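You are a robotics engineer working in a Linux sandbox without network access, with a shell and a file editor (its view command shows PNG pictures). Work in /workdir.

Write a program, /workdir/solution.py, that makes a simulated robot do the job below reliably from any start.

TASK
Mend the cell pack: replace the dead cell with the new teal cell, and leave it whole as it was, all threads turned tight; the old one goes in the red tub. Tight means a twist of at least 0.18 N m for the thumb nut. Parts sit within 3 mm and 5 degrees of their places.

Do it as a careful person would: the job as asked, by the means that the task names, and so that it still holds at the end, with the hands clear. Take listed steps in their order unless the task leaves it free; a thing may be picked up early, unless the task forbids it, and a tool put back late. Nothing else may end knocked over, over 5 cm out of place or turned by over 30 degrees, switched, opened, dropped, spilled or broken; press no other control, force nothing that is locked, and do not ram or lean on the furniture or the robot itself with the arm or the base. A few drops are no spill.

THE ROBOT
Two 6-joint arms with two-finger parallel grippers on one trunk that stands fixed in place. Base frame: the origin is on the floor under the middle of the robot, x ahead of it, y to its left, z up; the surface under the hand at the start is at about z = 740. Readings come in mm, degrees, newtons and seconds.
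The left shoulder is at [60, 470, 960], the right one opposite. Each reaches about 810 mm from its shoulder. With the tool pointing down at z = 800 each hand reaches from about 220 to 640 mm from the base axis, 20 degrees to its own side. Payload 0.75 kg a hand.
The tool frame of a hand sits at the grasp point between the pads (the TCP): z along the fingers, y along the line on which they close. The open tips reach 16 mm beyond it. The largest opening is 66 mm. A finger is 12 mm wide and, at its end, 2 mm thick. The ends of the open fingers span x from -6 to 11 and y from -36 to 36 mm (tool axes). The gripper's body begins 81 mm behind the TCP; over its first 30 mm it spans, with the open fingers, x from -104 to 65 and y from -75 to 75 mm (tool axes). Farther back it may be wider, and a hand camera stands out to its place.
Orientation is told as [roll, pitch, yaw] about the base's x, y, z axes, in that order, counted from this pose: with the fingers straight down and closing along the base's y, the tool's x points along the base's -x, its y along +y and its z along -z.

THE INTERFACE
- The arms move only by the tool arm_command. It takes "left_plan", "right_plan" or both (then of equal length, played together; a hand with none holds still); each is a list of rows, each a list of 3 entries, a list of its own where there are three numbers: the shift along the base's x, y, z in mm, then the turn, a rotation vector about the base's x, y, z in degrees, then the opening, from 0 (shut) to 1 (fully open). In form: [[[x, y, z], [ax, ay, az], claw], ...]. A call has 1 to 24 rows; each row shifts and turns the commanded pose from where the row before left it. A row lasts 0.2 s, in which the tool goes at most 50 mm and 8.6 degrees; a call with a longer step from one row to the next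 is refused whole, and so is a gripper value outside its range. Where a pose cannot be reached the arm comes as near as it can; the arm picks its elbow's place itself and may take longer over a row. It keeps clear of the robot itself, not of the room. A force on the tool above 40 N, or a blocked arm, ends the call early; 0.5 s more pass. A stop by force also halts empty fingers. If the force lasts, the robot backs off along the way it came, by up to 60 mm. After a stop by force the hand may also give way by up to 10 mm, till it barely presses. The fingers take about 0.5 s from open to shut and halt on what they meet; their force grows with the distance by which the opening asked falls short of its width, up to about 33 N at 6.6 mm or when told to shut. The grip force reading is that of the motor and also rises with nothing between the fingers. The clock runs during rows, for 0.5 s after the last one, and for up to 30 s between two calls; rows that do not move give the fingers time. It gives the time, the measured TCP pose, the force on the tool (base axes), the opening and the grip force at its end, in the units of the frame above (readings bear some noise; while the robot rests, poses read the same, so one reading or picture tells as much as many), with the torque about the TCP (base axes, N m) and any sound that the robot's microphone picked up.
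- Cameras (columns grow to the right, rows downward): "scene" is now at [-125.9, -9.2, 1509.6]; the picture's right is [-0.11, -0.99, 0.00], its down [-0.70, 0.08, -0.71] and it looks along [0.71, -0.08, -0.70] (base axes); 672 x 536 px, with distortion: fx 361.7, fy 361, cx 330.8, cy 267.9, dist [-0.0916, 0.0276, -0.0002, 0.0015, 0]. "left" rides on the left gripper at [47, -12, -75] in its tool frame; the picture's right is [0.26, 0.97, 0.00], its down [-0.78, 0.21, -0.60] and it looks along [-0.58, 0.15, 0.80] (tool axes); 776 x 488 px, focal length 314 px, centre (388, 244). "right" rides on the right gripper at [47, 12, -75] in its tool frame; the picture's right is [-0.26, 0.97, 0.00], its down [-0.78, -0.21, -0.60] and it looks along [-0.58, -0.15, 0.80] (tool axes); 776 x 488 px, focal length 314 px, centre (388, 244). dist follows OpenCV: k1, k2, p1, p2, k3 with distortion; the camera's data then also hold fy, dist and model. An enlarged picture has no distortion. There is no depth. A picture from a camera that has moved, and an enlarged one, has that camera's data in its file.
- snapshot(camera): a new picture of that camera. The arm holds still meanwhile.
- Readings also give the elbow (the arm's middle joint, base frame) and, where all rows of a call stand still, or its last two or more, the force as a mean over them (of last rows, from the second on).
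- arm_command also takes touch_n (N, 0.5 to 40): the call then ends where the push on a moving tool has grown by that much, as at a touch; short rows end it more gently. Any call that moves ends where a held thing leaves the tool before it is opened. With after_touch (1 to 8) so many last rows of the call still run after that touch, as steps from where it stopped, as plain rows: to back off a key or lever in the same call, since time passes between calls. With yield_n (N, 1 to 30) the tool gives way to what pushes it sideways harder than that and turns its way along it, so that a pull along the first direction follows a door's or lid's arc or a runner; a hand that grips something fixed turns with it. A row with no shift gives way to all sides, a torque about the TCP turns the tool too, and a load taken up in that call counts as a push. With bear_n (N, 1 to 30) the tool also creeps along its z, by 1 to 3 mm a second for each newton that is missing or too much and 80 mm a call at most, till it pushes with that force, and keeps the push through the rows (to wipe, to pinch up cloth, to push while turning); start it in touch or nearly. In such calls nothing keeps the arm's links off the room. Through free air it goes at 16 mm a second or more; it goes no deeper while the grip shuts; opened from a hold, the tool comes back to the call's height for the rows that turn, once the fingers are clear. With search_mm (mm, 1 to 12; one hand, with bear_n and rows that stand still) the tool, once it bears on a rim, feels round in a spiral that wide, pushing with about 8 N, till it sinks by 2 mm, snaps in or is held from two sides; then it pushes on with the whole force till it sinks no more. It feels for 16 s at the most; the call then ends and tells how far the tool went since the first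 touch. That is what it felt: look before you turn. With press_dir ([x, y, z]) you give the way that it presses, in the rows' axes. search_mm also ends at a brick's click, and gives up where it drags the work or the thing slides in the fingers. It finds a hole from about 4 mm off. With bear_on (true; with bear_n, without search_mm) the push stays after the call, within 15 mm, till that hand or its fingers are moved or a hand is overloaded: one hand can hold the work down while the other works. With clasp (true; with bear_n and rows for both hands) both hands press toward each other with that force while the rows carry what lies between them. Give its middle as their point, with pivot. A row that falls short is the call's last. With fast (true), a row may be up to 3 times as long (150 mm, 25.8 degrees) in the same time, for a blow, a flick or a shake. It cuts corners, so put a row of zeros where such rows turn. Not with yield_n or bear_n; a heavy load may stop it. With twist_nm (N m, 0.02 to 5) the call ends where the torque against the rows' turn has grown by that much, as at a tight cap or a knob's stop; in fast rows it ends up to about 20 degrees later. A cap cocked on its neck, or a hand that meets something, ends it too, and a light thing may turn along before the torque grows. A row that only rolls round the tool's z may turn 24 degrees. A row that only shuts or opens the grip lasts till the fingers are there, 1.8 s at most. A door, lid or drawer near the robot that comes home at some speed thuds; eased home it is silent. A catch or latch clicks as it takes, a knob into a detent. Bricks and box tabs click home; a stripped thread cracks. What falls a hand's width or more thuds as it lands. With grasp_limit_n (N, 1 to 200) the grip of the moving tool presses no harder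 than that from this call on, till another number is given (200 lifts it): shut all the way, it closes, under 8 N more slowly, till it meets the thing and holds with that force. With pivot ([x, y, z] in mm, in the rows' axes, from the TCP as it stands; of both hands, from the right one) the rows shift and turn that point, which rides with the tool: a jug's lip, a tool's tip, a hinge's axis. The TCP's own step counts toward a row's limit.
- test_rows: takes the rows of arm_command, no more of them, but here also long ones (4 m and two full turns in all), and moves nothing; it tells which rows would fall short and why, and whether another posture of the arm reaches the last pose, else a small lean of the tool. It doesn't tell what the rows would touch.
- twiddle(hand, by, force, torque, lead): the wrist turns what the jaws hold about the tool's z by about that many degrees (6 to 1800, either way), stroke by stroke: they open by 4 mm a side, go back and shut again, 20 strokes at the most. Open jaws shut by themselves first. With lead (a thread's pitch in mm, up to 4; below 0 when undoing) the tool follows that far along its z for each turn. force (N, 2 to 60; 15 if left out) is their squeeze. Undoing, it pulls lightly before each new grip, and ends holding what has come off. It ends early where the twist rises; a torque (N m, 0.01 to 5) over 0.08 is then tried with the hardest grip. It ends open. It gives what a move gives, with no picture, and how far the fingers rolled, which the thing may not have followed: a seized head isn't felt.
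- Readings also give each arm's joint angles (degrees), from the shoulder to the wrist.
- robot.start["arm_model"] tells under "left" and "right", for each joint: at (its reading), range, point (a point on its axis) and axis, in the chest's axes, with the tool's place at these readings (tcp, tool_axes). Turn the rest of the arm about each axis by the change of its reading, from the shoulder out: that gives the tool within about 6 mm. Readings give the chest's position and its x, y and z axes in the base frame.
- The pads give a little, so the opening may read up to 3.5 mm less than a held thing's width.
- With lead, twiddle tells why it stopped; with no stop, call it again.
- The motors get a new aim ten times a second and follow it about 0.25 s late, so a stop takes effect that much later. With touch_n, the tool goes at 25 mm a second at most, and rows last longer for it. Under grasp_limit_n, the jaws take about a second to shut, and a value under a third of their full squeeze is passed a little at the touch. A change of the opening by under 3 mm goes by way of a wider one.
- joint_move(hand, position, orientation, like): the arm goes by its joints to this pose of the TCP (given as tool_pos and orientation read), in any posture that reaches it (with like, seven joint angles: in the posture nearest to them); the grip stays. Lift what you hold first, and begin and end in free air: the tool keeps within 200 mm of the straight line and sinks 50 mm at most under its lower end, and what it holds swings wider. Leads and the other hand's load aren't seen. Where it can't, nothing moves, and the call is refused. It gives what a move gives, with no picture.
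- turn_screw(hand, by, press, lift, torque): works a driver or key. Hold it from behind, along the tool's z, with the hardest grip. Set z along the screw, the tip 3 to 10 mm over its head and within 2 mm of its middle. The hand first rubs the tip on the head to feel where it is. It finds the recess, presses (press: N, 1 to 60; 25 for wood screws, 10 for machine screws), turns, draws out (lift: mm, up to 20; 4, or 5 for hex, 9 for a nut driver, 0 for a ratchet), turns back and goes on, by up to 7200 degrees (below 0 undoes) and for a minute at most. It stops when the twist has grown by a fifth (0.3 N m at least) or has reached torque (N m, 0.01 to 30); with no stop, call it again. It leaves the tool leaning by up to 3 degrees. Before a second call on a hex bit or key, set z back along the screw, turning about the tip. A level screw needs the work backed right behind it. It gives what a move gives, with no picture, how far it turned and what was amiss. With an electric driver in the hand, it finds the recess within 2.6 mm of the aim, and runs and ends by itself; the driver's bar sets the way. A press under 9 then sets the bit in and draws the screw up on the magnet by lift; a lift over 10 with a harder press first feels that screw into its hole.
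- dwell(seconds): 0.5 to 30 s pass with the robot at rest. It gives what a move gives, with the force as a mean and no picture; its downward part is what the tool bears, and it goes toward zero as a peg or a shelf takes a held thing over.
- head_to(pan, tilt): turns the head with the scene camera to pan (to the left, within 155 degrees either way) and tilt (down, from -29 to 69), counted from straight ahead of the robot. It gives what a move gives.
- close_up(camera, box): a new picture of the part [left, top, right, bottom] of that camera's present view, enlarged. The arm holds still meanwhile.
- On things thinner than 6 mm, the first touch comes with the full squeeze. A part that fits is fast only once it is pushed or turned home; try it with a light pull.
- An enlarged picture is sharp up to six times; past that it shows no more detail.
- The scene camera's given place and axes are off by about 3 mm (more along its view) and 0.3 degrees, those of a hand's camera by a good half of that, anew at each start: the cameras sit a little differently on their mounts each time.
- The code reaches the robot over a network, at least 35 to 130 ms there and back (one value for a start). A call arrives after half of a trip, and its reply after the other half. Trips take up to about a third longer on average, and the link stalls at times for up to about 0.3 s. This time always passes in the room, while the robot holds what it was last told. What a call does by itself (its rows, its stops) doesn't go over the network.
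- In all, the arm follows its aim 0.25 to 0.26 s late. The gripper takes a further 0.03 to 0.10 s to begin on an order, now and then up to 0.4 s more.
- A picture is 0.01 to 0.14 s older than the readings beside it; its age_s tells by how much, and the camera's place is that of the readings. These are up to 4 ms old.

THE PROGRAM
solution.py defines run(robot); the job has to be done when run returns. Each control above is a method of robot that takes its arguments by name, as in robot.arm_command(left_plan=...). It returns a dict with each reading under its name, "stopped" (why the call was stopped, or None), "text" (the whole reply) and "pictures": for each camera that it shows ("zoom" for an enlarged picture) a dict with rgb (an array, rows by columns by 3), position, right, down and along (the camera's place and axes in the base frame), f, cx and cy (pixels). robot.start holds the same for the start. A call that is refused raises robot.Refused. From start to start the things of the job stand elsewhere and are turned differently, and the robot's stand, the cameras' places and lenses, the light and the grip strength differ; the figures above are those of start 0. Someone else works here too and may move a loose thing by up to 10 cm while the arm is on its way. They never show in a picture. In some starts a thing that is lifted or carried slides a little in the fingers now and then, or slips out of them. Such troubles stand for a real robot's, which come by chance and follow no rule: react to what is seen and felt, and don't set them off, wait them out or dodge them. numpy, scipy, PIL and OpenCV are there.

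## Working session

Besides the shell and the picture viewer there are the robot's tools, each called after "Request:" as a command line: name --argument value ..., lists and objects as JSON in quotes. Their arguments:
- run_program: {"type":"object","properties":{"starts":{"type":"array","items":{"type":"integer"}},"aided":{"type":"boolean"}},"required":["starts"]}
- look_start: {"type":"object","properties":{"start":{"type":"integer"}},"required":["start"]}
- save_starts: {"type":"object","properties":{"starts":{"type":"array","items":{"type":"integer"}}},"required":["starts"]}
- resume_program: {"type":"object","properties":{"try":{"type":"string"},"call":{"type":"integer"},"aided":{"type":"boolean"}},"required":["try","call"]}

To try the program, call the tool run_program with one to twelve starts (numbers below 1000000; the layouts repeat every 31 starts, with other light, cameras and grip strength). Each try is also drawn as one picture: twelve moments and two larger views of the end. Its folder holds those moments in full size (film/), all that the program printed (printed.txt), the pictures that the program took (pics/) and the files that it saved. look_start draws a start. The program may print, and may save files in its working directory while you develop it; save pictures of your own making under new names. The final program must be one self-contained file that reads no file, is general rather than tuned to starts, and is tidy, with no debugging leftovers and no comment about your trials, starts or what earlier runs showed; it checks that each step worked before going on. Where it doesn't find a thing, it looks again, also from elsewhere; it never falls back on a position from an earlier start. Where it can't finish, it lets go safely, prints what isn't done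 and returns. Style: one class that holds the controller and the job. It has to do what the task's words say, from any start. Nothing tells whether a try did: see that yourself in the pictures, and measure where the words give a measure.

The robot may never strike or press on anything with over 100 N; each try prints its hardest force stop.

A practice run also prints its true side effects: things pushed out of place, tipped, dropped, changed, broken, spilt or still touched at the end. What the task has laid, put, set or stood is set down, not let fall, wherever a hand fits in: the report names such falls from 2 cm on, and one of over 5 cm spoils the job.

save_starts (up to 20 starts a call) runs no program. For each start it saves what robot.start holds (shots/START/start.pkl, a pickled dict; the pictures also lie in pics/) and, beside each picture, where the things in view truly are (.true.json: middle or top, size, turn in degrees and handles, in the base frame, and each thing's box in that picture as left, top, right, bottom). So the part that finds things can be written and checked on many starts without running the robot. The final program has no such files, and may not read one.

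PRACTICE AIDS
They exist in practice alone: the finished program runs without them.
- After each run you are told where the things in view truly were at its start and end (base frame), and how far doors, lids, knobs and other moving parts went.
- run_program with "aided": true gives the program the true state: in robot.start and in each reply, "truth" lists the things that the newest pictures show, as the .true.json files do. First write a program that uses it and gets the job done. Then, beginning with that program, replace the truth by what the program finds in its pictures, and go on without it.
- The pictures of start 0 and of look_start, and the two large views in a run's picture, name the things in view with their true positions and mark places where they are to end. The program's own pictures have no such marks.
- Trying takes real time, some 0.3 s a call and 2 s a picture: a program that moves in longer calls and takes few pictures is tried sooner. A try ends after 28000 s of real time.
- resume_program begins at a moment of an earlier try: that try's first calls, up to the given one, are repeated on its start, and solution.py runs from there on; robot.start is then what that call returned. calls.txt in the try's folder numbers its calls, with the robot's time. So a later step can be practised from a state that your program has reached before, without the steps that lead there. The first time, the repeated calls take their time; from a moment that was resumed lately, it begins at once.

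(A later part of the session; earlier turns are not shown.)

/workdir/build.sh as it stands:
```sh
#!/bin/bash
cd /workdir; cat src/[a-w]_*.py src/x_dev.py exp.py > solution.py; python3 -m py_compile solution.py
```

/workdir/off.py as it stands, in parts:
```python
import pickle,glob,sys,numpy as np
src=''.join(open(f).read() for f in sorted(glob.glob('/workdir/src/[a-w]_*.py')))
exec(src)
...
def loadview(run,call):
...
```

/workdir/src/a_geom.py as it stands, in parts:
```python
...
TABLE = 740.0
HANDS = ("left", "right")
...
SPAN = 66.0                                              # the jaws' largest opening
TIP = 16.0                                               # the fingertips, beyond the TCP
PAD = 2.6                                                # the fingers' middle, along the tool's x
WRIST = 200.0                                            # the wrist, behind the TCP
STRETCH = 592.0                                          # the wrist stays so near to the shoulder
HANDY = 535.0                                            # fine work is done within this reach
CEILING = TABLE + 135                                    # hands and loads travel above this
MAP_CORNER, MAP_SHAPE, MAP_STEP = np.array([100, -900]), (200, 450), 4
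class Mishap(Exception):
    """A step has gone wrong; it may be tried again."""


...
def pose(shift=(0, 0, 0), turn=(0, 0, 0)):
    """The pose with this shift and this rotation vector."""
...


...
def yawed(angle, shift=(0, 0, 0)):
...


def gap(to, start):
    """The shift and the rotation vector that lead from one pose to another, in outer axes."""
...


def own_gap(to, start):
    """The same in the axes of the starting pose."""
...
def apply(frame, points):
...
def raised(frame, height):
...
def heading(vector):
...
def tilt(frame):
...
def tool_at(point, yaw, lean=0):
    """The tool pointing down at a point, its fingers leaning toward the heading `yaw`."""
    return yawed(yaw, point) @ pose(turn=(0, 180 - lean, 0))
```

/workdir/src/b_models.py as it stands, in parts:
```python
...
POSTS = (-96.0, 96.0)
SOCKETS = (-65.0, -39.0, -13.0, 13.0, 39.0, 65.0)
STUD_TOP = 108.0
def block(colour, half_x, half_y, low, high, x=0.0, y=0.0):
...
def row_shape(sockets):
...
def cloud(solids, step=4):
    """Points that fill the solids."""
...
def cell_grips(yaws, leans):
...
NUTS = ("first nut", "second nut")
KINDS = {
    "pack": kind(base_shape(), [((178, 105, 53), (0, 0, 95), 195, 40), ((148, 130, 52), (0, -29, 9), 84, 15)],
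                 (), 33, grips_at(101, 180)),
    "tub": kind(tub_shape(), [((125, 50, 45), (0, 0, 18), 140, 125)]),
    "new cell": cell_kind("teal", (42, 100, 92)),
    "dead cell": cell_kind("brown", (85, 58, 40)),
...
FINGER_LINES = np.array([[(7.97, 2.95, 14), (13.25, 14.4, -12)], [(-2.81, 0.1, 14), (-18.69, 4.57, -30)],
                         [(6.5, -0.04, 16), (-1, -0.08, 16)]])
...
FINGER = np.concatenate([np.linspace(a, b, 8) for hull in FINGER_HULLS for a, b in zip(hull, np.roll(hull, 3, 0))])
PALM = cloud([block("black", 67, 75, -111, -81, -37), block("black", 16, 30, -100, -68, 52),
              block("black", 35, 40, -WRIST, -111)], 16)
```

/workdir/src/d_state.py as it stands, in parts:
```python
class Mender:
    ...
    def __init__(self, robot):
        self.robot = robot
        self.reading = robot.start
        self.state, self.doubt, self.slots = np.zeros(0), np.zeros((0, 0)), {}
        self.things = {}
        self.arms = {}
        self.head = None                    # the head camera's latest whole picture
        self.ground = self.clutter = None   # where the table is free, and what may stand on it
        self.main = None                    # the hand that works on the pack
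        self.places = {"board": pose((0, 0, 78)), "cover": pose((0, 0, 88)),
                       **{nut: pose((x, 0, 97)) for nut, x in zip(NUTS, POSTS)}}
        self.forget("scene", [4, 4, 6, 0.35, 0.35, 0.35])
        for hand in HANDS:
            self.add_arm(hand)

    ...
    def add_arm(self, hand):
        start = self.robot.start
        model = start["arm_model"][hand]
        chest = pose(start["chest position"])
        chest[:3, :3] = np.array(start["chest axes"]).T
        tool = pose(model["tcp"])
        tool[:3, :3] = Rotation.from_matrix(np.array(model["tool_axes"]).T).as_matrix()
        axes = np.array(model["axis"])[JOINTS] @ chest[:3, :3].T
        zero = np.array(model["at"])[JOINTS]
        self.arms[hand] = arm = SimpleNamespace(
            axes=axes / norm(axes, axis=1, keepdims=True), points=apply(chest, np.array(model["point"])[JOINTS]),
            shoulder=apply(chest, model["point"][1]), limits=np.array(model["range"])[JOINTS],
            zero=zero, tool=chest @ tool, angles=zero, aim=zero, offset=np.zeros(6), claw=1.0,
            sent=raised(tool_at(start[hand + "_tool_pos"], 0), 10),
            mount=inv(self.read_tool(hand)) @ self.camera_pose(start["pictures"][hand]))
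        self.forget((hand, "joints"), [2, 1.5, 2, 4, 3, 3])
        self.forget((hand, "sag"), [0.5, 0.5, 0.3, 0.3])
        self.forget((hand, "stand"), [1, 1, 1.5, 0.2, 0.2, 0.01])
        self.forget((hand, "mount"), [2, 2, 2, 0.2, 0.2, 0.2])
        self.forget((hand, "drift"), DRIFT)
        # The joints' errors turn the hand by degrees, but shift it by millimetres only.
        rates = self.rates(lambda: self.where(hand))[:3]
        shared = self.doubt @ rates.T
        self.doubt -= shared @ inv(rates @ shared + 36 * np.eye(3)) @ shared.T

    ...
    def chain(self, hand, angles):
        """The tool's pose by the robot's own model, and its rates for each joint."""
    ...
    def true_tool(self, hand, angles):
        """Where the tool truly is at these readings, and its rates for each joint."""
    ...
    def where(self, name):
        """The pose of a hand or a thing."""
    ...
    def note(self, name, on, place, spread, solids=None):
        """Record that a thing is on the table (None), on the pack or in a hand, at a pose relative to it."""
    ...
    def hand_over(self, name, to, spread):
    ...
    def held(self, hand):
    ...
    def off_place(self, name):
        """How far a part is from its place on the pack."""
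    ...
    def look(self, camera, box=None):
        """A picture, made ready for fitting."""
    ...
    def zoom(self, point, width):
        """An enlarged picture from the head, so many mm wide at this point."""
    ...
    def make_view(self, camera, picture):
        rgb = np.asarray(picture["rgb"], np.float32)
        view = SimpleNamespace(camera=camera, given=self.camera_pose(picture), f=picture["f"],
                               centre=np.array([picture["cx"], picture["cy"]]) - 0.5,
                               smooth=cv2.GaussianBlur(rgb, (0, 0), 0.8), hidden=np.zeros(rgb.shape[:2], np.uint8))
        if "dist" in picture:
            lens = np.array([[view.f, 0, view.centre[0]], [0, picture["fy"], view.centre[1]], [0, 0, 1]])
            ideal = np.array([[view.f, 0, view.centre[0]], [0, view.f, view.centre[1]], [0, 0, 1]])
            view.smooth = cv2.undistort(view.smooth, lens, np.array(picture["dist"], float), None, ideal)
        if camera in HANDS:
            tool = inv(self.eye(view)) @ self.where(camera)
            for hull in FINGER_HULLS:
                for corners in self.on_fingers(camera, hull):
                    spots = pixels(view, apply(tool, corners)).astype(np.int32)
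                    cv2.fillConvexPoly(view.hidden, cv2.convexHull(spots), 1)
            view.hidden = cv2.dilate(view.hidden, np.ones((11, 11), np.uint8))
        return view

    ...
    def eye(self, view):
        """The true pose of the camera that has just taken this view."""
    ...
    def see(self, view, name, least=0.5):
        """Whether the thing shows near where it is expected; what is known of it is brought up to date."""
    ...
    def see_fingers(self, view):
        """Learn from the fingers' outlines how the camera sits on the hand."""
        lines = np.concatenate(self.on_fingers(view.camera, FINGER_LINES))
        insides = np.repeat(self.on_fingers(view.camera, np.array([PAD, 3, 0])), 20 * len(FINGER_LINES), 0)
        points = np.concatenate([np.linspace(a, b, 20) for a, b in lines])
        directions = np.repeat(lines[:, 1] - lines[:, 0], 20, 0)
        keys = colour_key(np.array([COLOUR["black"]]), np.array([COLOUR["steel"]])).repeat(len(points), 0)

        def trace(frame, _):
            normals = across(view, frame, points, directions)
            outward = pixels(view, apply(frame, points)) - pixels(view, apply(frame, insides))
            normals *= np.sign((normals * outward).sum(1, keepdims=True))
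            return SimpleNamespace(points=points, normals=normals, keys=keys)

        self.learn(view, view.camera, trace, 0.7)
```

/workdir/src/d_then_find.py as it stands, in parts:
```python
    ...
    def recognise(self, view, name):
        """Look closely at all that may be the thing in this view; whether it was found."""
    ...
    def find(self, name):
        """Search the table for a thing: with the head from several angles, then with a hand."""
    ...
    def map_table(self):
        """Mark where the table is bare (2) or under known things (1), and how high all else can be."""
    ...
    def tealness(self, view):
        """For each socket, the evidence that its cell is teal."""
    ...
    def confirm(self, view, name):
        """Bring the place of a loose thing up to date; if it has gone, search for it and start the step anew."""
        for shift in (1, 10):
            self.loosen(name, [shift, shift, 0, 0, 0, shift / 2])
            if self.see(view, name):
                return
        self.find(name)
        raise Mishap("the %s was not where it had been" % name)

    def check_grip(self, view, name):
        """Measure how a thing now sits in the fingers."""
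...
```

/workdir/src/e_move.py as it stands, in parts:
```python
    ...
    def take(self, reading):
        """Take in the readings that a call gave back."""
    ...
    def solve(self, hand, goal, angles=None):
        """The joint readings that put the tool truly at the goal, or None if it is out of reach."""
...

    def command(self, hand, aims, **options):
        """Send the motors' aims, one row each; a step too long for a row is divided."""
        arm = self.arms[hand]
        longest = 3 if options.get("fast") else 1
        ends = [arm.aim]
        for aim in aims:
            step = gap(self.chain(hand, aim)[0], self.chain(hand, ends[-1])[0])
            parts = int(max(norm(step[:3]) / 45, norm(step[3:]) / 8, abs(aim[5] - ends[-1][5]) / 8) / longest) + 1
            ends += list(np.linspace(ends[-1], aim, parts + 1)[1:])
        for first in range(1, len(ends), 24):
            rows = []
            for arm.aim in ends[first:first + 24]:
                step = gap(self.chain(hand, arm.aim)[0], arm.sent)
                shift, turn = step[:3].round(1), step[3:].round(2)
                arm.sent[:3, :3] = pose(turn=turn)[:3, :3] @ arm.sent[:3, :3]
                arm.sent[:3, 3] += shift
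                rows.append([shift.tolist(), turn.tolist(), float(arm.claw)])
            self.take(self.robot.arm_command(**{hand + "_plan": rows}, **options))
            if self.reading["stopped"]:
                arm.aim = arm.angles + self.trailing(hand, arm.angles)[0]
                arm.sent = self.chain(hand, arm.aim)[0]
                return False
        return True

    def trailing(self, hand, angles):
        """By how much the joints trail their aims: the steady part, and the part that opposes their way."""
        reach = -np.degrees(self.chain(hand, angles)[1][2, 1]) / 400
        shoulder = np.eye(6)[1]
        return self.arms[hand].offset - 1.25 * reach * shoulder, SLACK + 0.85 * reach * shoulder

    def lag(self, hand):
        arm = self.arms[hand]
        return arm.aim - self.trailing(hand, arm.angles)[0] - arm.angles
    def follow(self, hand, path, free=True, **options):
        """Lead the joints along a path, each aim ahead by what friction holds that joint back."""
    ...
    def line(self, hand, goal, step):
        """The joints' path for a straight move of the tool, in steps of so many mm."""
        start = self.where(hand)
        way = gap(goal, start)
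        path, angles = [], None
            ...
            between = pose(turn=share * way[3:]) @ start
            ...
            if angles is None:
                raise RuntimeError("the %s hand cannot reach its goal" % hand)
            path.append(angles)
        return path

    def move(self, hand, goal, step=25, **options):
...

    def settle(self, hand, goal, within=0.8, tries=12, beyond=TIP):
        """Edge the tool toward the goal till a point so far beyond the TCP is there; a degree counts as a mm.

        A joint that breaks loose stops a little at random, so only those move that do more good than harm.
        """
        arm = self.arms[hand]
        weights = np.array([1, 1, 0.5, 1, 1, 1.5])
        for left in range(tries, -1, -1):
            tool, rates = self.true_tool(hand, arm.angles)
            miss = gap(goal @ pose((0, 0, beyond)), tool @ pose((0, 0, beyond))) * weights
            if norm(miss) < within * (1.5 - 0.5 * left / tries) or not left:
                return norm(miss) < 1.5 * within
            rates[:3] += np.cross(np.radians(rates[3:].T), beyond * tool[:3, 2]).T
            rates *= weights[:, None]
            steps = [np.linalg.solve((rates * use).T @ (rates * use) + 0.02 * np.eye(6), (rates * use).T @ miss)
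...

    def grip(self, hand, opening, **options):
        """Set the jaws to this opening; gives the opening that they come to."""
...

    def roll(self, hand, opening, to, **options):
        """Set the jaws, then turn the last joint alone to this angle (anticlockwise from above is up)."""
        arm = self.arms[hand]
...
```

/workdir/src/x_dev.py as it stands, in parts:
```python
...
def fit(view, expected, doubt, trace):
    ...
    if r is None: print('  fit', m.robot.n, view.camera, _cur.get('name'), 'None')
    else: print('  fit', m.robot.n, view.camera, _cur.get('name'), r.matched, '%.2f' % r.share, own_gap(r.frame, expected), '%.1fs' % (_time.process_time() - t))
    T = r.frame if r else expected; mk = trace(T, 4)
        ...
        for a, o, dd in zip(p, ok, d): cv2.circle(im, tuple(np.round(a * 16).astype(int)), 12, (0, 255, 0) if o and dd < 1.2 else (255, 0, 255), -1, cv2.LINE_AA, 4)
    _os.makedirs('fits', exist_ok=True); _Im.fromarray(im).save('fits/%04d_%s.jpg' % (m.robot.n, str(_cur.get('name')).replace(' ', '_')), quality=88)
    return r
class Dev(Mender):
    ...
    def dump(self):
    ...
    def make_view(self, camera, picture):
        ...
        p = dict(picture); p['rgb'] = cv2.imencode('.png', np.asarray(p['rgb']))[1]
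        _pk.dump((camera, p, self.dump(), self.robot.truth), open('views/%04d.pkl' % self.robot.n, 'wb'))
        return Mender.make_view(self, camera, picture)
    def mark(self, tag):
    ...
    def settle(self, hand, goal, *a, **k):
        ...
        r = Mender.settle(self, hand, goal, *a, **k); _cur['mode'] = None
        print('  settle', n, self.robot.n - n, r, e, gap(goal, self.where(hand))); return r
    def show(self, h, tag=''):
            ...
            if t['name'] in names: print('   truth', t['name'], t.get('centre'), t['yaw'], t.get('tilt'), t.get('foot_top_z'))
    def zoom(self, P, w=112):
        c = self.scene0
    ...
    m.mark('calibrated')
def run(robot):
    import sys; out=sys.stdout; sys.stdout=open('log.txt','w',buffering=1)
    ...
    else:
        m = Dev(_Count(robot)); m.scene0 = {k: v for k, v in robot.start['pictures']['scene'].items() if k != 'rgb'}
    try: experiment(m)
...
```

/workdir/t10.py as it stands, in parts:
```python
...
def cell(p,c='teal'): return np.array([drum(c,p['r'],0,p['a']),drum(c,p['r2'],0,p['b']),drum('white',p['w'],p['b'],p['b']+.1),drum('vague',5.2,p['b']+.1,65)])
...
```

```bash
cd /workdir && cat > ed.py <<'E'
def sub(f,a,b):
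    f='/workdir/src/'+f+'.py'; s=open(f).read(); assert s.count(a)==1,(f,a,s.count(a)); open(f,'w').write(s.replace(a,b))
def swap(f,name,new):
    """replace a whole def"""
    import re
    f='/workdir/src/'+f+'.py'; s=open(f).read()
    m=re.search(r'^( *)def %s\(.*?\n(?:(?:\1 .*)?\n)*'%name,s,re.M); assert m,name
    old=m.group(0); tail=old[len(old.rstrip('\n')):]
    open(f,'w').write(s[:m.start()]+(new.strip('\n')+tail if new else '')+s[m.end():])
E
python3 - <<'E'
from ed import *
swap('e_move','command','''
    def command(self, hand, aims, **options):
        """Send the motors' aims, one row each, dividing steps that are too long; whether all rows ran."""
        arm = self.arms[hand]
        longest = 3 if options.get("fast") else 1
        ends = [arm.aim]
        for aim in aims:
            step = gap(self.chain(hand, aim)[0], self.chain(hand, ends[-1])[0])
            parts = int(max(norm(step[:3]) / 45, norm(step[3:]) / 8, abs(aim[5] - ends[-1][5]) / 8) / longest) + 1
            ends += list(np.linspace(ends[-1], aim, parts + 1)[1:])
        for first in range(1, len(ends), 24):
            rows = []
            for arm.aim in ends[first:first + 24]:
                step = gap(self.chain(hand, arm.aim)[0], arm.sent)
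                shift, turn = step[:3].round(1), step[3:].round(2)
                arm.sent[:3, :3] = pose(turn=turn)[:3, :3] @ arm.sent[:3, :3]
                arm.sent[:3, 3] += shift
                rows.append([shift.tolist(), turn.tolist(), float(arm.claw)])
            stopped = self.take(self.robot.arm_command(**{hand + "_plan": rows}, **options))["stopped"]
            if stopped:
                arm.aim = arm.angles + self.trailing(hand, arm.angles)[0]
                arm.sent = self.chain(hand, arm.aim)[0]
            name = self.held(hand)
            if name and self.reading[hand + "_opening"] < 8:
                self.hand_over(name, None, [5] * 6)
                raise Mishap("the %s has slipped from the fingers" % name, name)
            if stopped and "torque grew" in stopped:
                return False
            if stopped:
                raise Mishap("the %s arm was %s" % (hand, stopped))
        return True
''')
sub('a_geom','''    """A step has gone wrong; it may be tried again."""
''','''    """A step has gone wrong and may be tried again, once the thing that is lost (if any) has been found."""

    def __init__(self, what, lost=None):
        super().__init__(what)
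        self.lost = lost
''')
sub('d_then_find','''        self.find(name)
        raise Mishap("the %s was not where it had been" % name)''','''        raise Mishap("the %s is not where it was" % name, name)''')
sub('d_then_find','''"""Bring the place of a loose thing up to date; if it has gone, search for it and start the step anew."""''','''"""Bring the place of a loose thing up to date."""''')
sub('e_move','raise RuntimeError("the %s hand cannot','raise Mishap("the %s hand cannot')
sub('e_move','''    def settle(self, hand, goal, within=0.8, tries=12, beyond=TIP):
        """Edge the tool toward the goal till a point so far beyond the TCP is there; a degree counts as a mm.
''','''    def settle(self, hand, goal, within=1.0, beyond=TIP, weights=np.diag([1, 1, 0.6, 0.6, 0.6, 1]), tries=10):
        """Edge the tool toward the goal till the weighted miss of a point so far beyond the TCP is small.
''')
sub('e_move','''        weights = np.array([1, 1, 0.5, 1, 1, 1.5])
''','')
sub('e_move','miss = gap(goal @ pose((0, 0, beyond)), tool @ pose((0, 0, beyond))) * weights','miss = weights @ gap(goal @ pose((0, 0, beyond)), tool @ pose((0, 0, beyond)))')
sub('e_move','rates *= weights[:, None]','rates = weights @ rates')
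sub('e_move','''                return norm(miss) < 1.5 * within
''','''                return
''')
s=open('src/e_move.py').read(); s=s[:s.index('\n    def roll')].rstrip('\n')+'''

    def roll(self, hand, opening, to, rows, **options):
        """Set the jaws, then turn the last joint alone to this angle (anticlockwise from above is up)."""
        arm = self.arms[hand]
        arm.claw = opening / SPAN
        return self.command(hand, np.linspace(arm.aim, np.r_[arm.aim[:5], to], rows), fast=True, **options)

    def load(self, hand):
        """The points of what a hand holds, in the tool's frame."""
        name = self.held(hand)
        return apply(inv(self.where(hand)) @ self.where(name), KINDS[name].points) if name else np.zeros((0, 3))

    def rise(self, hand):
        top = aloft(self.where(hand), self.load(hand))
        if top[2, 3] > self.where(hand)[2, 3] + 6:
            self.move(hand, top, 15)

    def travel(self, hand, goal):
        """Rise above all things and swing over to the goal, staying that high."""
        self.rise(hand)
        start, load = self.arms[hand].angles, self.load(hand)
        goal = aloft(goal, load)
        end = self.solve(hand, goal, self.posture(hand, goal)[0])
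        if end is None:
            raise Mishap("the %s hand cannot reach its goal" % hand)
        path = []
        for angles in np.linspace(start, end, int(np.abs((end - start) / (4, 4, 5, 7, 7, 7)).max()) + 3)[1:]:
            higher = self.solve(hand, aloft(self.true_tool(hand, angles)[0], load), angles)
            path.append(angles if higher is None else higher)
        self.follow(hand, path)

    def park(self, hand):
        shoulder = self.arms[hand].shoulder
        goal = tool_at(shoulder + (200, 90 * np.sign(shoulder[1]), 110), 0)
        if norm(gap(goal, self.where(hand))) > 30:
            self.travel(hand, goal)
'''
open('src/e_move.py','w').write(s)
sub('a_geom','''    return yawed(yaw, point) @ pose(turn=(0, 180 - lean, 0))
''','''    return yawed(yaw, point) @ pose(turn=(0, 180 - lean, 0))


def aloft(tool, load):
    """The tool raised till its fingertips and its load (points in its frame) clear all things."""
    return raised(tool, max(CEILING - apply(tool, np.r_[[(0, 0, TIP)], load])[:, 2].min(), 0))


def excess(value, free, unit):
    """A cost that grows as a value goes beyond what is free."""
    return (np.maximum(value - free, 0) / unit) ** 2


def cheapest(options, extra):
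    """Of (cost, option) pairs, the least sum of cost and extra(option), with its option."""
    best, choice = np.inf, None
    for cost, option in sorted(options, key=lambda pair: pair[0]):
        if cost > 0.8 * best:
            break
        cost += extra(option)
        if cost < best:
            best, choice = cost, option
    return best, choice
''')
open('src/f_plan.py','w').write('''
    # ------------------------------------------------------------ planning

    def reach(self, points, hand=None):
        """How far points lie from a shoulder, seen from above."""
        return norm(points[..., :2] - self.arms[hand or self.main].shoulder[:2], axis=-1)

    def posture(self, hand, tool):
        """Roughly the joint angles for a pose, with the elbow up, and how far the wrist is from the shoulder."""
        wrist = apply(tool, (0, 0, -WRIST)) - self.arms[hand].shoulder
        rise = np.degrees(np.arcsin(wrist[2] / norm(wrist)))
        bend = np.degrees(np.arccos(min(norm(wrist) / 606, 0.99)))
        forearm = (yawed(heading(wrist)) @ pose(turn=(0, bend - rise, 0)))[:3, :3]
        (across_x, across_y, ahead), (_, _, aside), (_, _, up) = forearm.T @ tool[:3, :3]
        hand_joints = np.degrees([np.arctan2(-aside, -up), np.arccos(ahead), np.arctan2(-across_y, -across_x)])
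        return np.r_[-heading(wrist), 79 - rise - bend, 11 + 2 * bend, hand_joints], norm(wrist)

    def obstacles(self, *ignored):
        """The points of the known things on the table, but for these and what is on them."""
        points = [apply(self.where(name), cloud(thing.solids)) for name, thing in self.things.items()
                  if name not in ignored and thing.on not in ignored + HANDS]
        return cKDTree(np.concatenate(points + [np.zeros((1, 3))]))

    def strain(self, hand, name, place, hold, obstacles):
        """How awkward it is to grip or release a thing at a place and to rise from there; inf if it can't be."""
        tool, cost = place @ hold, 0
        for stop in (tool, aloft(tool, apply(inv(hold), KINDS[name].points[::7]))):
            angles, stretch = self.posture(hand, stop)
            if stretch > STRETCH or not 20 < angles[4] < 115 or abs(angles[3]) > 100 or abs(angles[5]) > 162:
                return np.inf
            cost += excess(stretch, 545, 40) + excess(-angles[4], -40, 25) + (angles[3] / 60) ** 2
        fingers = apply(tool, np.concatenate(on_fingers(FINGER, KINDS[name].girth + 22)))
        palm = apply(tool, PALM)
        if fingers[:, 2].min() < TABLE or palm[:, 2].min() < TABLE + 22:
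            return np.inf
        known, vague = (min(tree.query(np.r_[fingers, palm], distance_upper_bound=25)[0].min(), 25)
                        for tree in (obstacles, self.clutter))
        cost += (angles[5] / 160) ** 2 + excess(-known, -25, 10) + excess(-vague, -25, 20)
        return cost if known > 4 else np.inf

    def best_grip(self, hand, name, holds, then=None):
        """The easiest of these ways to grip a thing, with its cost; `then` is its next place, on the pack."""
        obstacles, later = self.obstacles(name, self.things[name].on or name), self.obstacles(name, "pack")
        here = self.where(name)
        here = raised(here, max(TABLE - apply(here, KINDS[name].points)[:, 2].min(), 0))
        options = [(0 if then is None else self.strain(hand, name, then, hold, later), hold) for hold in holds]
        return cheapest(options, lambda hold: self.strain(hand, name, here, hold, obstacles))

    def room(self, name, grade):
        """A function that tells how far points are from all but free table of this grade."""
        free = np.pad(self.ground[1:-1, 1:-1] >= grade, 1)

        def squares(points):
            index = np.clip(((points[..., :2] - MAP_CORNER) / MAP_STEP).round(), 0, np.array(MAP_SHAPE) - 1)
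            return index[..., 0].astype(int), index[..., 1].astype(int)

        free[squares(self.obstacles(name).data)] = False
        distance = MAP_STEP * cv2.distanceTransform(free.astype(np.uint8), cv2.DIST_L2, 5)
        return lambda points: distance[squares(points)]

    def best_spot(self, hand, name, hold):
        """The best free place on the table for a thing that is held so, with its cost."""
        room, obstacles, options = self.room(name, 2), self.obstacles(name), []
        grid = np.mgrid[200:800:15, -800:800:15, TABLE:TABLE + 1].reshape(3, -1).T
        grid = grid[(room(grid) > 20) & (self.reach(grid) > 300)]
        costs = (excess(np.abs(self.reach(grid) - 440), 50, 40) + 10 * (self.reach(grid) > HANDY + 25)
                 + norm(grid - self.where("pack")[:3, 3], axis=1) / 400)
        for yaw in range(0, 360, 15):
            margins = room(grid[:, None] + apply(yawed(yaw), cloud(KINDS[name].solids, 12))).min(1)
            options += [(cost + excess(-margin, -40, 15), (yaw, point))
                        for cost, margin, point in zip(costs, margins, grid) if margin > 12]

        def extra(option):
            tips = apply(yawed(*option) @ hold, np.array(on_fingers(np.array([0, 5, TIP]), KINDS[name].girth + 22)))
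            return self.strain(hand, name, yawed(*option), hold, obstacles) if room(tips).min() > 4 else np.inf

        cost, option = cheapest(options, extra)
        return cost, option and yawed(*option)

    def best_in_tub(self, hand, name):
        """The pose, in the tub's frame, in which the held cell touches the floor and lies flattest."""
        tub, hold, options = self.where("tub"), inv(self.where(name)) @ self.where(hand), []
        bearing = heading(tub[:3, 3] - self.arms[hand].shoulder)
        for turn, lean in itertools.product(range(-40, 41, 10), range(0, 76, 3)):
            lying = inv(tub) @ tool_at((0, 0, 0), bearing + turn, lean) @ inv(hold)
            along = yawed(heading(lying[:3, 2]))[:3, 0]
            lying[:2, 3] = -30 * along[:2]
            lying = raised(lying, 4 - apply(lying, KINDS[name].points)[:, 2].min())
            fall = apply(lying, (0, 0, 32.5))[2] - 13
            for x, y in itertools.product(range(-24, 25, 8), repeat=2):
                margin = ((58, 48) - np.abs((x, y)) - 35 * np.abs(along[:2]) - 9 * np.abs(along[1::-1])).min()
                if margin > 3:
                    options.append((excess(fall, 8, 6) + excess(-margin, -12, 7), pose((x, y, 0)) @ lying))
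        obstacles = self.obstacles(name)
        return cheapest(options, lambda place: self.strain(hand, name, tub @ place, hold, obstacles))[1]

    def best_for_pack(self):
        """The nearest place for the pack at which both nuts are handy, with free table all the way there."""
        here, room, options = self.where("pack"), self.room("pack", 1), []
        plate = cloud([block("plate", 116, 40, 0, 0)], 12)
        shifts = np.mgrid[-180:181:10, -180:181:10, :1].reshape(3, -1).T
        for turn in range(-40, 41, 10):
            far = self.reach(shifts[:, None] + apply(here @ yawed(turn), [(x, 0, 0) for x in POSTS])).max(1)
            margins = [room(share * shifts[:, None] + apply(here @ yawed(share * turn), plate)).min(1)
                       for share in (0, 0.25, 0.5, 0.75, 1)]
            costs = (excess(far, HANDY - 10, 25) + norm(shifts, axis=1) / 80 + abs(turn) / 40
                     + excess(-margins[-1], -25, 15) + 1.5 * (shifts.any(1) | bool(turn)))
            passable = np.min(margins, 0) >= np.minimum(margins[0], 12)
            options += [(cost, (turn, shift)) for cost, shift in zip(costs[passable], shifts[passable])]
        turn, shift = min(options, key=lambda pair: pair[0])[1]
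        return pose(shift) @ here @ yawed(turn)
''')
swap('d_state','on_fingers','')
s=open('src/d_state.py').read()
s=s.replace('self.on_fingers(camera, hull)','on_fingers(hull, self.reading[camera + "_opening"])')
s=s.replace('''        lines = np.concatenate(self.on_fingers(view.camera, FINGER_LINES))''','''        opening = self.reading[view.camera + "_opening"]
        lines = np.concatenate(on_fingers(FINGER_LINES, opening))''').replace('self.on_fingers(view.camera, np.array([PAD, 3, 0]))','on_fingers(np.array([PAD, 3, 0]), opening)')
open('src/d_state.py','w').write(s)
open('src/b_models.py','a').write('''

def on_fingers(points, opening):
    """Points of a finger, in the tool's frame, for either finger."""
    return [(points + (0, opening / 2, 0)) * (1, side, 1) for side in (-1, 1)]

''')
open('src/g_handle.py','w').write('''
    # ------------------------------------------------------------ handling

    def look_at(self, hand, point, turn=0):
        """A picture of a point from a hand above it, or as near as the hand comes, turned by so much."""
        shoulder = self.arms[hand].shoulder
        yaw = heading(point - shoulder) + turn
        spot = apply(yawed(yaw, point), (-55, 0, 0))
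        spot = shoulder + (spot - shoulder) * min(1, HANDY / self.reach(spot, hand))
        short = norm((point - spot)[:2]) - 55
        self.travel(hand, tool_at((*spot[:2], CEILING + 35), heading(point - spot), min(short / 8, 25)))
        return self.look(hand)

    def bringing(self, hand, place):
        """The tool's pose that brings the held thing to this place."""
        return place @ inv(self.where(self.held(hand))) @ self.where(hand)

    def approach(self, hand, name, hold):
        """Bring the open jaws round a thing."""
        self.grip(hand, KINDS[name].girth + (19 if "cell" in name and self.things[name].on else 22))
        self.travel(hand, self.where(name) @ hold)
        if self.where(hand)[2, 3] > (self.where(name) @ hold)[2, 3] + 55:
            self.confirm(self.look(hand), self.things[name].on or name)
            self.move(hand, raised(self.where(name) @ hold, 35), 20)
        self.confirm(self.look(hand), self.things[name].on or name)
        goal = self.where(name) @ hold
        if norm(gap(goal, self.where(hand))[:2]) > 6:
            self.move(hand, raised(goal, 30), 8)
        self.move(hand, raised(goal, 1), 8)
        self.settle(hand, goal, 1.2)

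    def seize(self, hand, name):
        if abs(self.grip(hand, 0) - KINDS[name].girth) > 3.5:
            raise Mishap("the jaws have missed the %s" % name)

    def pick(self, hand, name, hold):
        """Take a thing from the table, or draw it straight up off the pack."""
        if hold is None:
            raise RuntimeError("the %s cannot be gripped where it is" % name)
        self.approach(hand, name, hold)
        self.seize(hand, name)
        guided = self.things[name].on == "pack"
        self.hand_over(name, hand, [1] * 6)
        if guided:
            self.move(hand, raised(self.where(hand), 58 if "cell" in name else 36), 4, free=False)
        self.rise(hand)
        self.check_grip(self.look(hand), name)

    def let_go(self, hand, onto):
        """Open the jaws and draw them up off the thing."""
        self.hand_over(self.held(hand), onto, [1] * 6)
        self.grip(hand, self.reading[hand + "_opening"] + 17)
        self.move(hand, raised(self.where(hand), 35), 8)

    def put_down(self, hand, place):
        """Lower the held thing, from above its place, till it rests there, and let go."""
        self.move(hand, raised(self.bringing(hand, place), 25), 20)
        self.check_grip(self.look(hand), self.held(hand))
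        goal = self.bringing(hand, place)
        self.move(hand, raised(goal, 8), 6)
        self.settle(hand, raised(goal, 8), 3)
        self.move(hand, raised(goal, -3), 2.5, free=False)
        self.let_go(hand, None)

    def lay_aside(self, hand):
        """Set the held thing down on a free part of the table."""
        name = self.held(hand)
        place = self.best_spot(hand, name, inv(self.where(name)) @ self.where(hand))[1]
        if place is None:
            raise RuntimeError("there is no room for the %s" % name)
        self.travel(hand, self.bringing(hand, place))
        self.put_down(hand, place)
        rest = self.where(name)
        self.note(name, None, yawed(heading(rest[:3, 0]), (*rest[:2, 3], TABLE)), [1, 1, 0.1, 0.1, 0.1, 1])
        self.confirm(self.look(hand), name)

    def rub(self, hand, goal, radius):
        """Lead the tool round the goal in a widening spiral, and back to it."""
        spiral = [pose(yawed(50 * i)[:3, 0] * radius * (i + 8) / 28) @ goal for i in range(21)]
        path = [self.solve(hand, stop) for stop in spiral + [goal]]
        self.follow(hand, [angles for angles in path if angles is not None], free=False)

    def dip(self, hand, goal, beyond, half_length):
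        """Pass downward through the goal by the shoulder alone, so that no other joint slips astray."""
        def shouldered(angles, drop):
            return angles + np.eye(6)[1] * drop / -way[2]

        angles = self.line(hand, goal, 25)[-1]
        way = np.radians(np.cross(self.true_tool(hand, angles)[1][3:, 1],
                                  apply(goal, (0, 0, beyond)) - self.arms[hand].shoulder))
        weights = np.diag([1, 1, 0.22, 0.3, 0.3, np.radians(half_length)])
        weights[:2, 2] = -way[:2] / way[2]
        self.settle(hand, self.true_tool(hand, shouldered(angles, -4))[0], 0.55, beyond, weights)
        angles = self.arms[hand].angles
        drop = self.where(hand)[2, 3] - goal[2, 3] + 7
        self.follow(hand, np.linspace(angles, shouldered(angles, drop), 8)[1:], free=False)

    def seat(self, hand, place, entry):
        """Fit the held part to its place on the pack; so far above that place it meets its guide."""
        def goal(height):
            return self.bringing(hand, self.where("pack") @ raised(place, height))

        def height():
            return self.off_place(name)[2]

        name = self.held(hand)
        half_length = KINDS[name].points[:, 0].max()
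        # From right above, a long part would hide the pack from the hand's camera.
        self.travel(hand, goal(entry) @ pose((0, -45 * (half_length > 50), 0)))
        self.confirm(self.look(hand), "pack")
        self.travel(hand, goal(entry))
        for _ in range(6):
            self.move(hand, goal(entry + 6), 10)
            view = self.look(hand)
            self.check_grip(view, name)
            self.see(view, "pack")
            self.dip(hand, goal(entry), self.load(hand)[:, 2].max(), half_length)
            if height() > entry - 3.5:
                self.rub(hand, goal(entry - 4), 5)
            if height() < entry - 3.5:
                break
        else:
            raise Mishap("the %s does not find its seat" % name)
        if name not in NUTS:
            self.move(hand, goal(-4), 3, free=False)
            if height() > 2:
                self.rub(hand, goal(-6), 3)
        self.let_go(hand, "pack")
        self.note(name, "pack", raised(place, max(height(), 0)), [0.6, 0.6, 1.5, 0.6, 0.6, 0.6])
        view = self.look(hand)
        self.confirm(view, "pack")
        if not self.see(view, name, 0.4) or height() > (8 if name in NUTS else 2):
            raise Mishap("the %s has not gone home" % name)

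    def stroke(self, hand, name, height, way, **options):
        """Swing the open jaws back, shut them on a nut so far above its place and turn it by nearly a turn.

        Way 1 undoes the nut and -1 does it up. Gives whether the stroke ran to its end.
        """
        arm = self.arms[hand]
        self.roll(hand, 40, -164 * way, 16)
        over = self.places[name][:3, 3] + (0, 0, 20 + height)
        goal = self.where("pack") @ tool_at(over, heading(-(inv(self.where("pack")) @ self.where(hand))[:3, 0]))
        if norm(gap(goal, self.where(hand)) * (1, 1, 0.7, 0.6, 0.6, 0)) > 2.4:
            self.settle(hand, goal, 1.2)
            self.relax(hand)
        else:
            self.command(hand, [arm.aim + 0.6 * (self.line(hand, goal, 25)[-1] - arm.angles)])
        done = self.roll(hand, 0, 164 * way, 24, **options)
        if abs(self.reading[hand + "_opening"] - KINDS[name].girth) > 3.5:
            raise Mishap("the jaws have missed the %s" % name)
        return done

    def relax(self, hand):
        """Take the lead against friction out of the aims: rolling would shake the arm toward it."""
        arm = self.arms[hand]
        self.command(hand, [arm.angles + self.trailing(hand, arm.angles)[0]])
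''')
open('src/h_job.py','w').write('''
    # ------------------------------------------------------------ the job's steps

    def survey(self):
        """Find the things of the job and map the table."""
        self.note("pack", None, pose(), [1] * 6)
        self.note("good cells", "pack", pose((0, 0, 13)), [0.01] * 6, row_shape(SOCKETS))
        for name, place in self.places.items():
            self.note(name, "pack", place, [0.01] * 6)
        self.find("pack")
        view = self.zoom(self.where("pack")[:3, 3], 1000)
        for name in ("tub", "new cell"):
            if not self.recognise(view, name):
                self.find(name)
        self.map_table()
        self.main = min(HANDS, key=lambda hand: self.reach(self.where("pack")[:3, 3], hand))

    def inspect_pack(self):
        """Look at the pack from several sides, which calibrates the arm, and pick out the dead cell."""
        evidence = [[] for _ in SOCKETS]
        for x, turn in ((0, 0), (50, 80), (0, 20), (-50, -80)):
            view = self.look_at(self.main, apply(self.where("pack"), (x, 0, 80)), turn)
            self.see_fingers(view)
            if not self.see(view, "pack"):
                self.confirm(view, "pack")
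            evidence = [old + new for old, new in zip(evidence, self.tealness(view))]
        scores = [np.median(values) if len(values) > 8 else np.inf for values in evidence]
        dead = SOCKETS[int(np.argmin(scores))]
        if min(scores) > np.median(scores) - 0.25:
            raise Mishap("no cell looks dead")
        self.places["dead cell"] = self.places["new cell"] = pose((dead, 0, 13))
        self.note("dead cell", "pack", self.places["dead cell"], [0.01] * 6)
        self.things["good cells"].solids = row_shape(x for x in SOCKETS if x != dead)

    def shift_pack(self, place):
        """Carry the whole pack, just clear of the table, to this place."""
        hand = self.main
        for _ in range(3):
            if norm(gap(place, self.where("pack")) * (1, 1, 0, 0, 0, 2)) < 12:
                return
            others = self.obstacles("pack")
            hold = min(KINDS["pack"].grips, key=lambda grip: sum(
                self.strain(hand, "pack", stop, grip, others) for stop in (self.where("pack"), place)))
            self.approach(hand, "pack", hold)
            self.seize(hand, "pack")
            start, hold = self.where(hand), inv(self.where("pack")) @ self.where(hand)
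            self.move(hand, [raised(start, 22), raised(place @ hold, 22), place @ hold], 6, free=False)
            rest = self.where(hand) @ inv(hold)
            self.note("pack", None, yawed(heading(rest[:3, 0]), (*rest[:2, 3], TABLE)), [3, 3, 0.01, 0.01, 0.01, 2])
            self.grip(hand, 52)
            self.rise(hand)
            self.confirm(self.look(hand), "pack")

    def bring_pack_near(self):
        self.home = self.where("pack") if self.home is None else self.home
        self.shift_pack(self.best_for_pack())

    def stand_cell_near(self):
        """Have the new cell standing where the main hand can take it from straight above."""
        name = "new cell"
        for _ in range(4):
            if tilt(self.where(name)) < 20 and self.best_grip(self.main, name, KINDS[name].grips)[0] < 5:
                return
            options = []
            for hand, lean in itertools.product(HANDS, range(-60, 61, 6)):
                cost, hold = self.best_grip(hand, name, cell_grips(range(0, 360, 15), [lean]))
                options.append((cost + abs(lean) / 40 + 2 * (hand != self.main), (hand, hold)))
            options = [option for option in options if option[0] < np.inf]
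            plan = cheapest(options, lambda option: self.best_spot(option[0], name, option[1])[0])[1]
            if plan is None:
                raise RuntimeError("the new cell is out of reach")
            hand, hold = plan
            if hand != self.main:
                self.park(self.main)
                self.calibrate(hand)
            self.pick(hand, name, hold)
            self.lay_aside(hand)
            if hand != self.main:
                self.park(hand)
        raise Mishap("the new cell is still hard to get at")

    def calibrate(self, hand):
        for name, turn in (("tub", 0), ("tub", 60), ("pack", 0)):
            view = self.look_at(hand, self.where(name)[:3, 3], turn)
            self.see_fingers(view)
            if not sum(self.see(view, other) for other in ("tub", "pack")):
                raise Mishap("the %s is not where it was" % name, name)

    def unscrew(self, name):
        """Undo a nut and lift it off its stud."""
        hand = self.main
        self.approach(hand, name, self.best_grip(hand, name, KINDS[name].grips)[1])
        self.relax(hand)
        for count in range(1, 21):
            self.stroke(hand, name, min(0.85 * (count - 1), 6.3), 1)
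            if count >= 8 and count % 2 == 0:
                low = self.where(hand)
                self.move(hand, raised(low, 9), 3, free=False)
                self.note(name, hand, inv(tool_at((0, 0, 20), 0)), [1, 1, 2, 1, 1, 1])
                view = self.look(hand)
                if self.where(hand)[2, 3] > low[2, 3] + 5 and self.see(view, "pack", 0.7):
                    self.rise(hand)
                    self.roll(hand, 0, 0, 12)
                    self.check_grip(self.look(hand), name)
                    return
                self.note(name, "pack", raised(self.places[name], 6), [0.5] * 6)
                self.move(hand, low, 3, free=False)
                self.relax(hand)
        raise RuntimeError("the %s does not come off" % name)

    def take_off(self, name):
        """Take a part off the pack and lay it on the table."""
        if self.things[name].on == "pack" and name in NUTS:
            self.unscrew(name)
        elif self.things[name].on == "pack":
            self.pick(self.main, name, self.best_grip(self.main, name, KINDS[name].grips)[1])
        if self.held(self.main):
            self.lay_aside(self.main)

    def discard_cell(self):
        """Draw the dead cell out and lay it in the tub."""
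        hand, name = self.main, "dead cell"
        if not self.held(hand):
            self.pick(hand, name, self.best_grip(hand, name, cell_grips((0, 180), [0]))[1])
        for _ in range(2):
            place = self.best_in_tub(hand, name)
            if place is None:
                raise RuntimeError("the tub is out of reach")
            self.travel(hand, self.bringing(hand, self.where("tub") @ place))
            view = self.look(hand)
            self.check_grip(view, name)
            self.confirm(view, "tub")
        self.put_down(hand, self.where("tub") @ place)
        del self.things[name]

    def put_on(self, name):
        """Fetch a part from the table and fit it to the pack."""
        hand, place = self.main, self.places[name]
        is_round = name in NUTS + ("new cell",)
        if not self.held(hand):
            then = None if is_round else self.where("pack") @ place
            self.pick(hand, name, self.best_grip(hand, name, KINDS[name].grips, then)[1])
        if is_round:
            hold, others = inv(self.where(name)) @ self.where(hand), self.obstacles("pack")
            options = [(0, place @ yawed(yaw - heading(-hold[:3, 0]))) for yaw in ((90, 270) if name in NUTS else (0, 180))]
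            place = min(options, key=lambda pair: self.strain(hand, name, self.where("pack") @ pair[1], hold, others))[1]
        self.seat(hand, place, (62 if name == "new cell" else STUD_TOP) - place[2, 3])

    def tighten(self, name):
        """Run a nut down and turn it tight; a fresh grip must then meet a still greater twist."""
        hand, arm = self.main, self.arms[self.main]
        height = self.off_place(name)[2]
        self.approach(hand, name, self.best_grip(hand, name, KINDS[name].grips)[1])
        self.relax(hand)
        for count in range(14):
            if not self.stroke(hand, name, max(height - 0.85 * count - 1, 0), -1, twist_nm=0.15):
                if not self.stroke(hand, name, 0, -1, twist_nm=0.24) and arm.angles[5] > 100:
                    break
        else:
            raise Mishap("the %s does not get tight" % name)
        self.grip(hand, 44)
        self.rise(hand)
        self.note(name, "pack", self.places[name], [0.5, 0.5, 1.5, 0.5, 0.5, 0.5])
        view = self.look(hand)
        self.confirm(view, "pack")
        if not self.see(view, name) or self.off_place(name)[2] > 2:
            raise Mishap("the %s has stuck above the cover" % name)

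    def put_pack_back(self):
        self.shift_pack(self.home)

    def persist(self, step, *arguments):
        """Carry out a step, trying again after a mishap."""
        mishap = None
        for _ in range(6):
            try:
                if mishap:
                    self.recover(mishap)
                return step(*arguments)
            except Mishap as trouble:
                mishap = trouble
                print("%s; trying again" % mishap)
        raise RuntimeError(str(mishap))

    def recover(self, mishap):
        for hand, arm in self.arms.items():
            if not self.held(hand) and arm.claw == 0:
                self.grip(hand, self.reading[hand + "_opening"] + 17)
            self.rise(hand)
        if mishap.lost:
            self.find(mishap.lost)

    def steps(self):
        return [("find the things", self.survey),
                ("pick out the dead cell", self.inspect_pack),
                ("bring the pack within reach", self.bring_pack_near),
                ("bring the new cell within reach", self.stand_cell_near),
                *[("take off the " + name, self.take_off, name) for name in NUTS + ("cover", "board")],
                ("put the dead cell in the tub", self.discard_cell),
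                *[("fit the " + name, self.put_on, name) for name in ("new cell", "board", "cover")],
                *[(verb + name, step, name) for name in NUTS
                  for verb, step in (("fit the ", self.put_on), ("tighten the ", self.tighten))],
                ("put the pack back", self.put_pack_back)]
''')
swap('e_move','line','''
    def line(self, hand, goals, step):
        """The joints' path for straight moves of the tool to a goal, or through several, in steps of so many mm."""
        start, path, angles = self.where(hand), [], None
        for goal in np.reshape(goals, (-1, 4, 4)):
            way = gap(goal, start)
            for share in np.linspace(0, 1, int(max(norm(way[:3]) / step, norm(way[3:]) / min(step, 7))) + 2)[1:]:
                between = pose(turn=share * way[3:]) @ start
                between[:3, 3] = start[:3, 3] + share * way[:3]
                angles = self.solve(hand, between, angles)
                if angles is None:
                    raise Mishap("the %s hand cannot reach its goal" % hand)
                path.append(angles)
            start = goal
        return path
''')
sub('d_state','''        self.main = None ''','''        self.home = None                    # where the pack was found
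        self.main = None ''')
s=open('src/x_dev.py').read()
s=s[:s.index('    def zoom(self, P')]+'''    def mark_step(self, i, text):
        self.at = i; self.mark('%d %s' % (i, text))
def _traced(name, fmt):
    f = getattr(Mender, name)
    def g(self, *a, **k):
        t = _time.process_time(); r = f(self, *a, **k)
        s = fmt(self, a, r)
        if s is not None: print(' ', name, self.robot.n, *s, '%.1fs' % (_time.process_time() - t))
        return r
    setattr(Dev, name, g)
def _p(T): return None if T is None else '%s yaw %.0f lean %.0f' % (T[:3, 3].round(), heading(T[:3, 1]) - 90, min(tilt(T), 180 - tilt(T)))
def _inpack(m, h): T = inv(m.where('pack')) @ m.where(h); return T[:3, 3].round(1)
_traced('approach', lambda m, a, r: (a[0], a[1], _p(m.where(a[0])), m.arms[a[0]].angles.round()))
_traced('seize', lambda m, a, r: (m.reading[a[0] + '_opening'], m.reading[a[0] + '_grip_force']))
_traced('best_spot', lambda m, a, r: (a[0], a[1], '%.1f' % r[0], _p(r[1])))
_traced('best_in_tub', lambda m, a, r: (_p(r),))
_traced('best_for_pack', lambda m, a, r: (gap(r, m.where('pack')).round(),))
_traced('dip', lambda m, a, r: (m.off_place(m.held(a[0]))[:5],))
_traced('rub', lambda m, a, r: (m.off_place(m.held(a[0]))[:5],))
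_traced('tealness', lambda m, a, r: ['%d:%.2f' % (len(x), np.median(x) if x else 0) for x in r])
_traced('roll', lambda m, a, r: (_inpack(m, a[0]), 'J6 %.0f' % m.arms[a[0]].angles[5], 'Mz', m.reading[a[0] + '_moment'][2], 'o', m.reading[a[0] + '_opening']))
def job(m, first=0, last=99):
    for i, (text, *step) in enumerate(m.steps()):
        if first <= i < last: m.mark_step(i, text); m.persist(*step)
'''+s[s.index('def run(robot)'):].replace("; m.scene0 = {k: v for k, v in robot.start['pictures']['scene'].items() if k != 'rgb'}","")
s=s.replace("print('  settle', n, self.robot.n - n, r, e, gap(goal, self.where(hand))); return r","print('  settle', n, self.robot.n - n, e[:3].round(1), gap(goal, self.where(hand)).round(1)); return r")
s=s.replace("_pk.dump((camera, p, self.dump(), self.robot.truth)","_pk.dump((camera, p, {k: v for k, v in self.dump().items() if k not in ('head', 'clutter', 'ground')}, self.robot.truth)")
s=s.replace("own_gap(r.frame, expected), '%.1fs' % (_time.process_time() - t))","own_gap(r.frame, expected).round(1))")
s=s.replace("'fits/%04d_%s.jpg' % (m.robot.n, ","'fits/%04d_%s.jpg' % (m.robot.n, ")
open('src/x_dev.py','w').write(s)
E
cat > t15.py <<'E'
from off import *
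m,v=loadview((19,0),5)
for h in HANDS: m.arms[h].shoulder=m.arms[h].points[1]
for h in HANDS:
  for q in ([30,30,60,30,50,40],[-20,10,90,-50,80,-120]):
    T=m.chain(h,np.array(q,float))[0]; print(q,m.posture(h,T))
print(len(FINGER),len(PALM),{k:len(v.points) for k,v in KINDS.items()})
E
python3 t15.py; cat > exp.py <<'E'
RESUME=None
def experiment(m): job(m,0,4)
E
./build.sh
```

```text
[30, 30, 60, 30, 50, 40] (array([ 29.99,  29.89,  59.89,  29.87,  50.16,  40.21]), np.float64(551.6674346088728))
[-20, 10, 90, -50, 80, -120] (array([ -19.98,    9.75,   89.76,  -49.90,   80.35, -120.33]), np.float64(468.3971951647853))
[30, 30, 60, 30, 50, 40] (array([-30.00,  29.89,  59.89, -29.87,  50.16, -40.21]), np.float64(551.670380303419))
[-20, 10, 90, -50, 80, -120] (array([  19.97,    9.75,   89.77,   49.89,   80.36,  120.32]), np.float64(468.3761975217905))
152 704 {'pack': 15707, 'tub': 6984, 'new cell': 906, 'dead cell': 906, 'board': 1618, 'cover': 3866, 'first nut': 249, 'second nut': 249}
```

```bash
cd /workdir && python3 - <<'E'
from ed import *
sub('f_plan','''        return np.r_[-heading(wrist), 79 - rise - bend, 11 + 2 * bend, hand_joints], norm(wrist)''','''        angles = np.r_[-heading(wrist), 79 - rise - bend, 11 + 2 * bend, hand_joints]
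        angles[[0, 3, 5]] *= self.arms[hand].sense
        return angles, norm(wrist)''')
sub('d_state','''            sent=raised(tool_at(start[hand + "_tool_pos"], 0), 10),''','''            sense=-np.sign(axes[0, 2]), sent=raised(tool_at(start[hand + "_tool_pos"], 0), 10),''')
sub('e_move','np.r_[arm.aim[:5], to]','np.r_[arm.aim[:5], to * arm.sense]')
sub('h_job','arm.angles[5] > 100','arm.angles[5] * arm.sense > 100')
E
./build.sh
```

```text
(no output)
```

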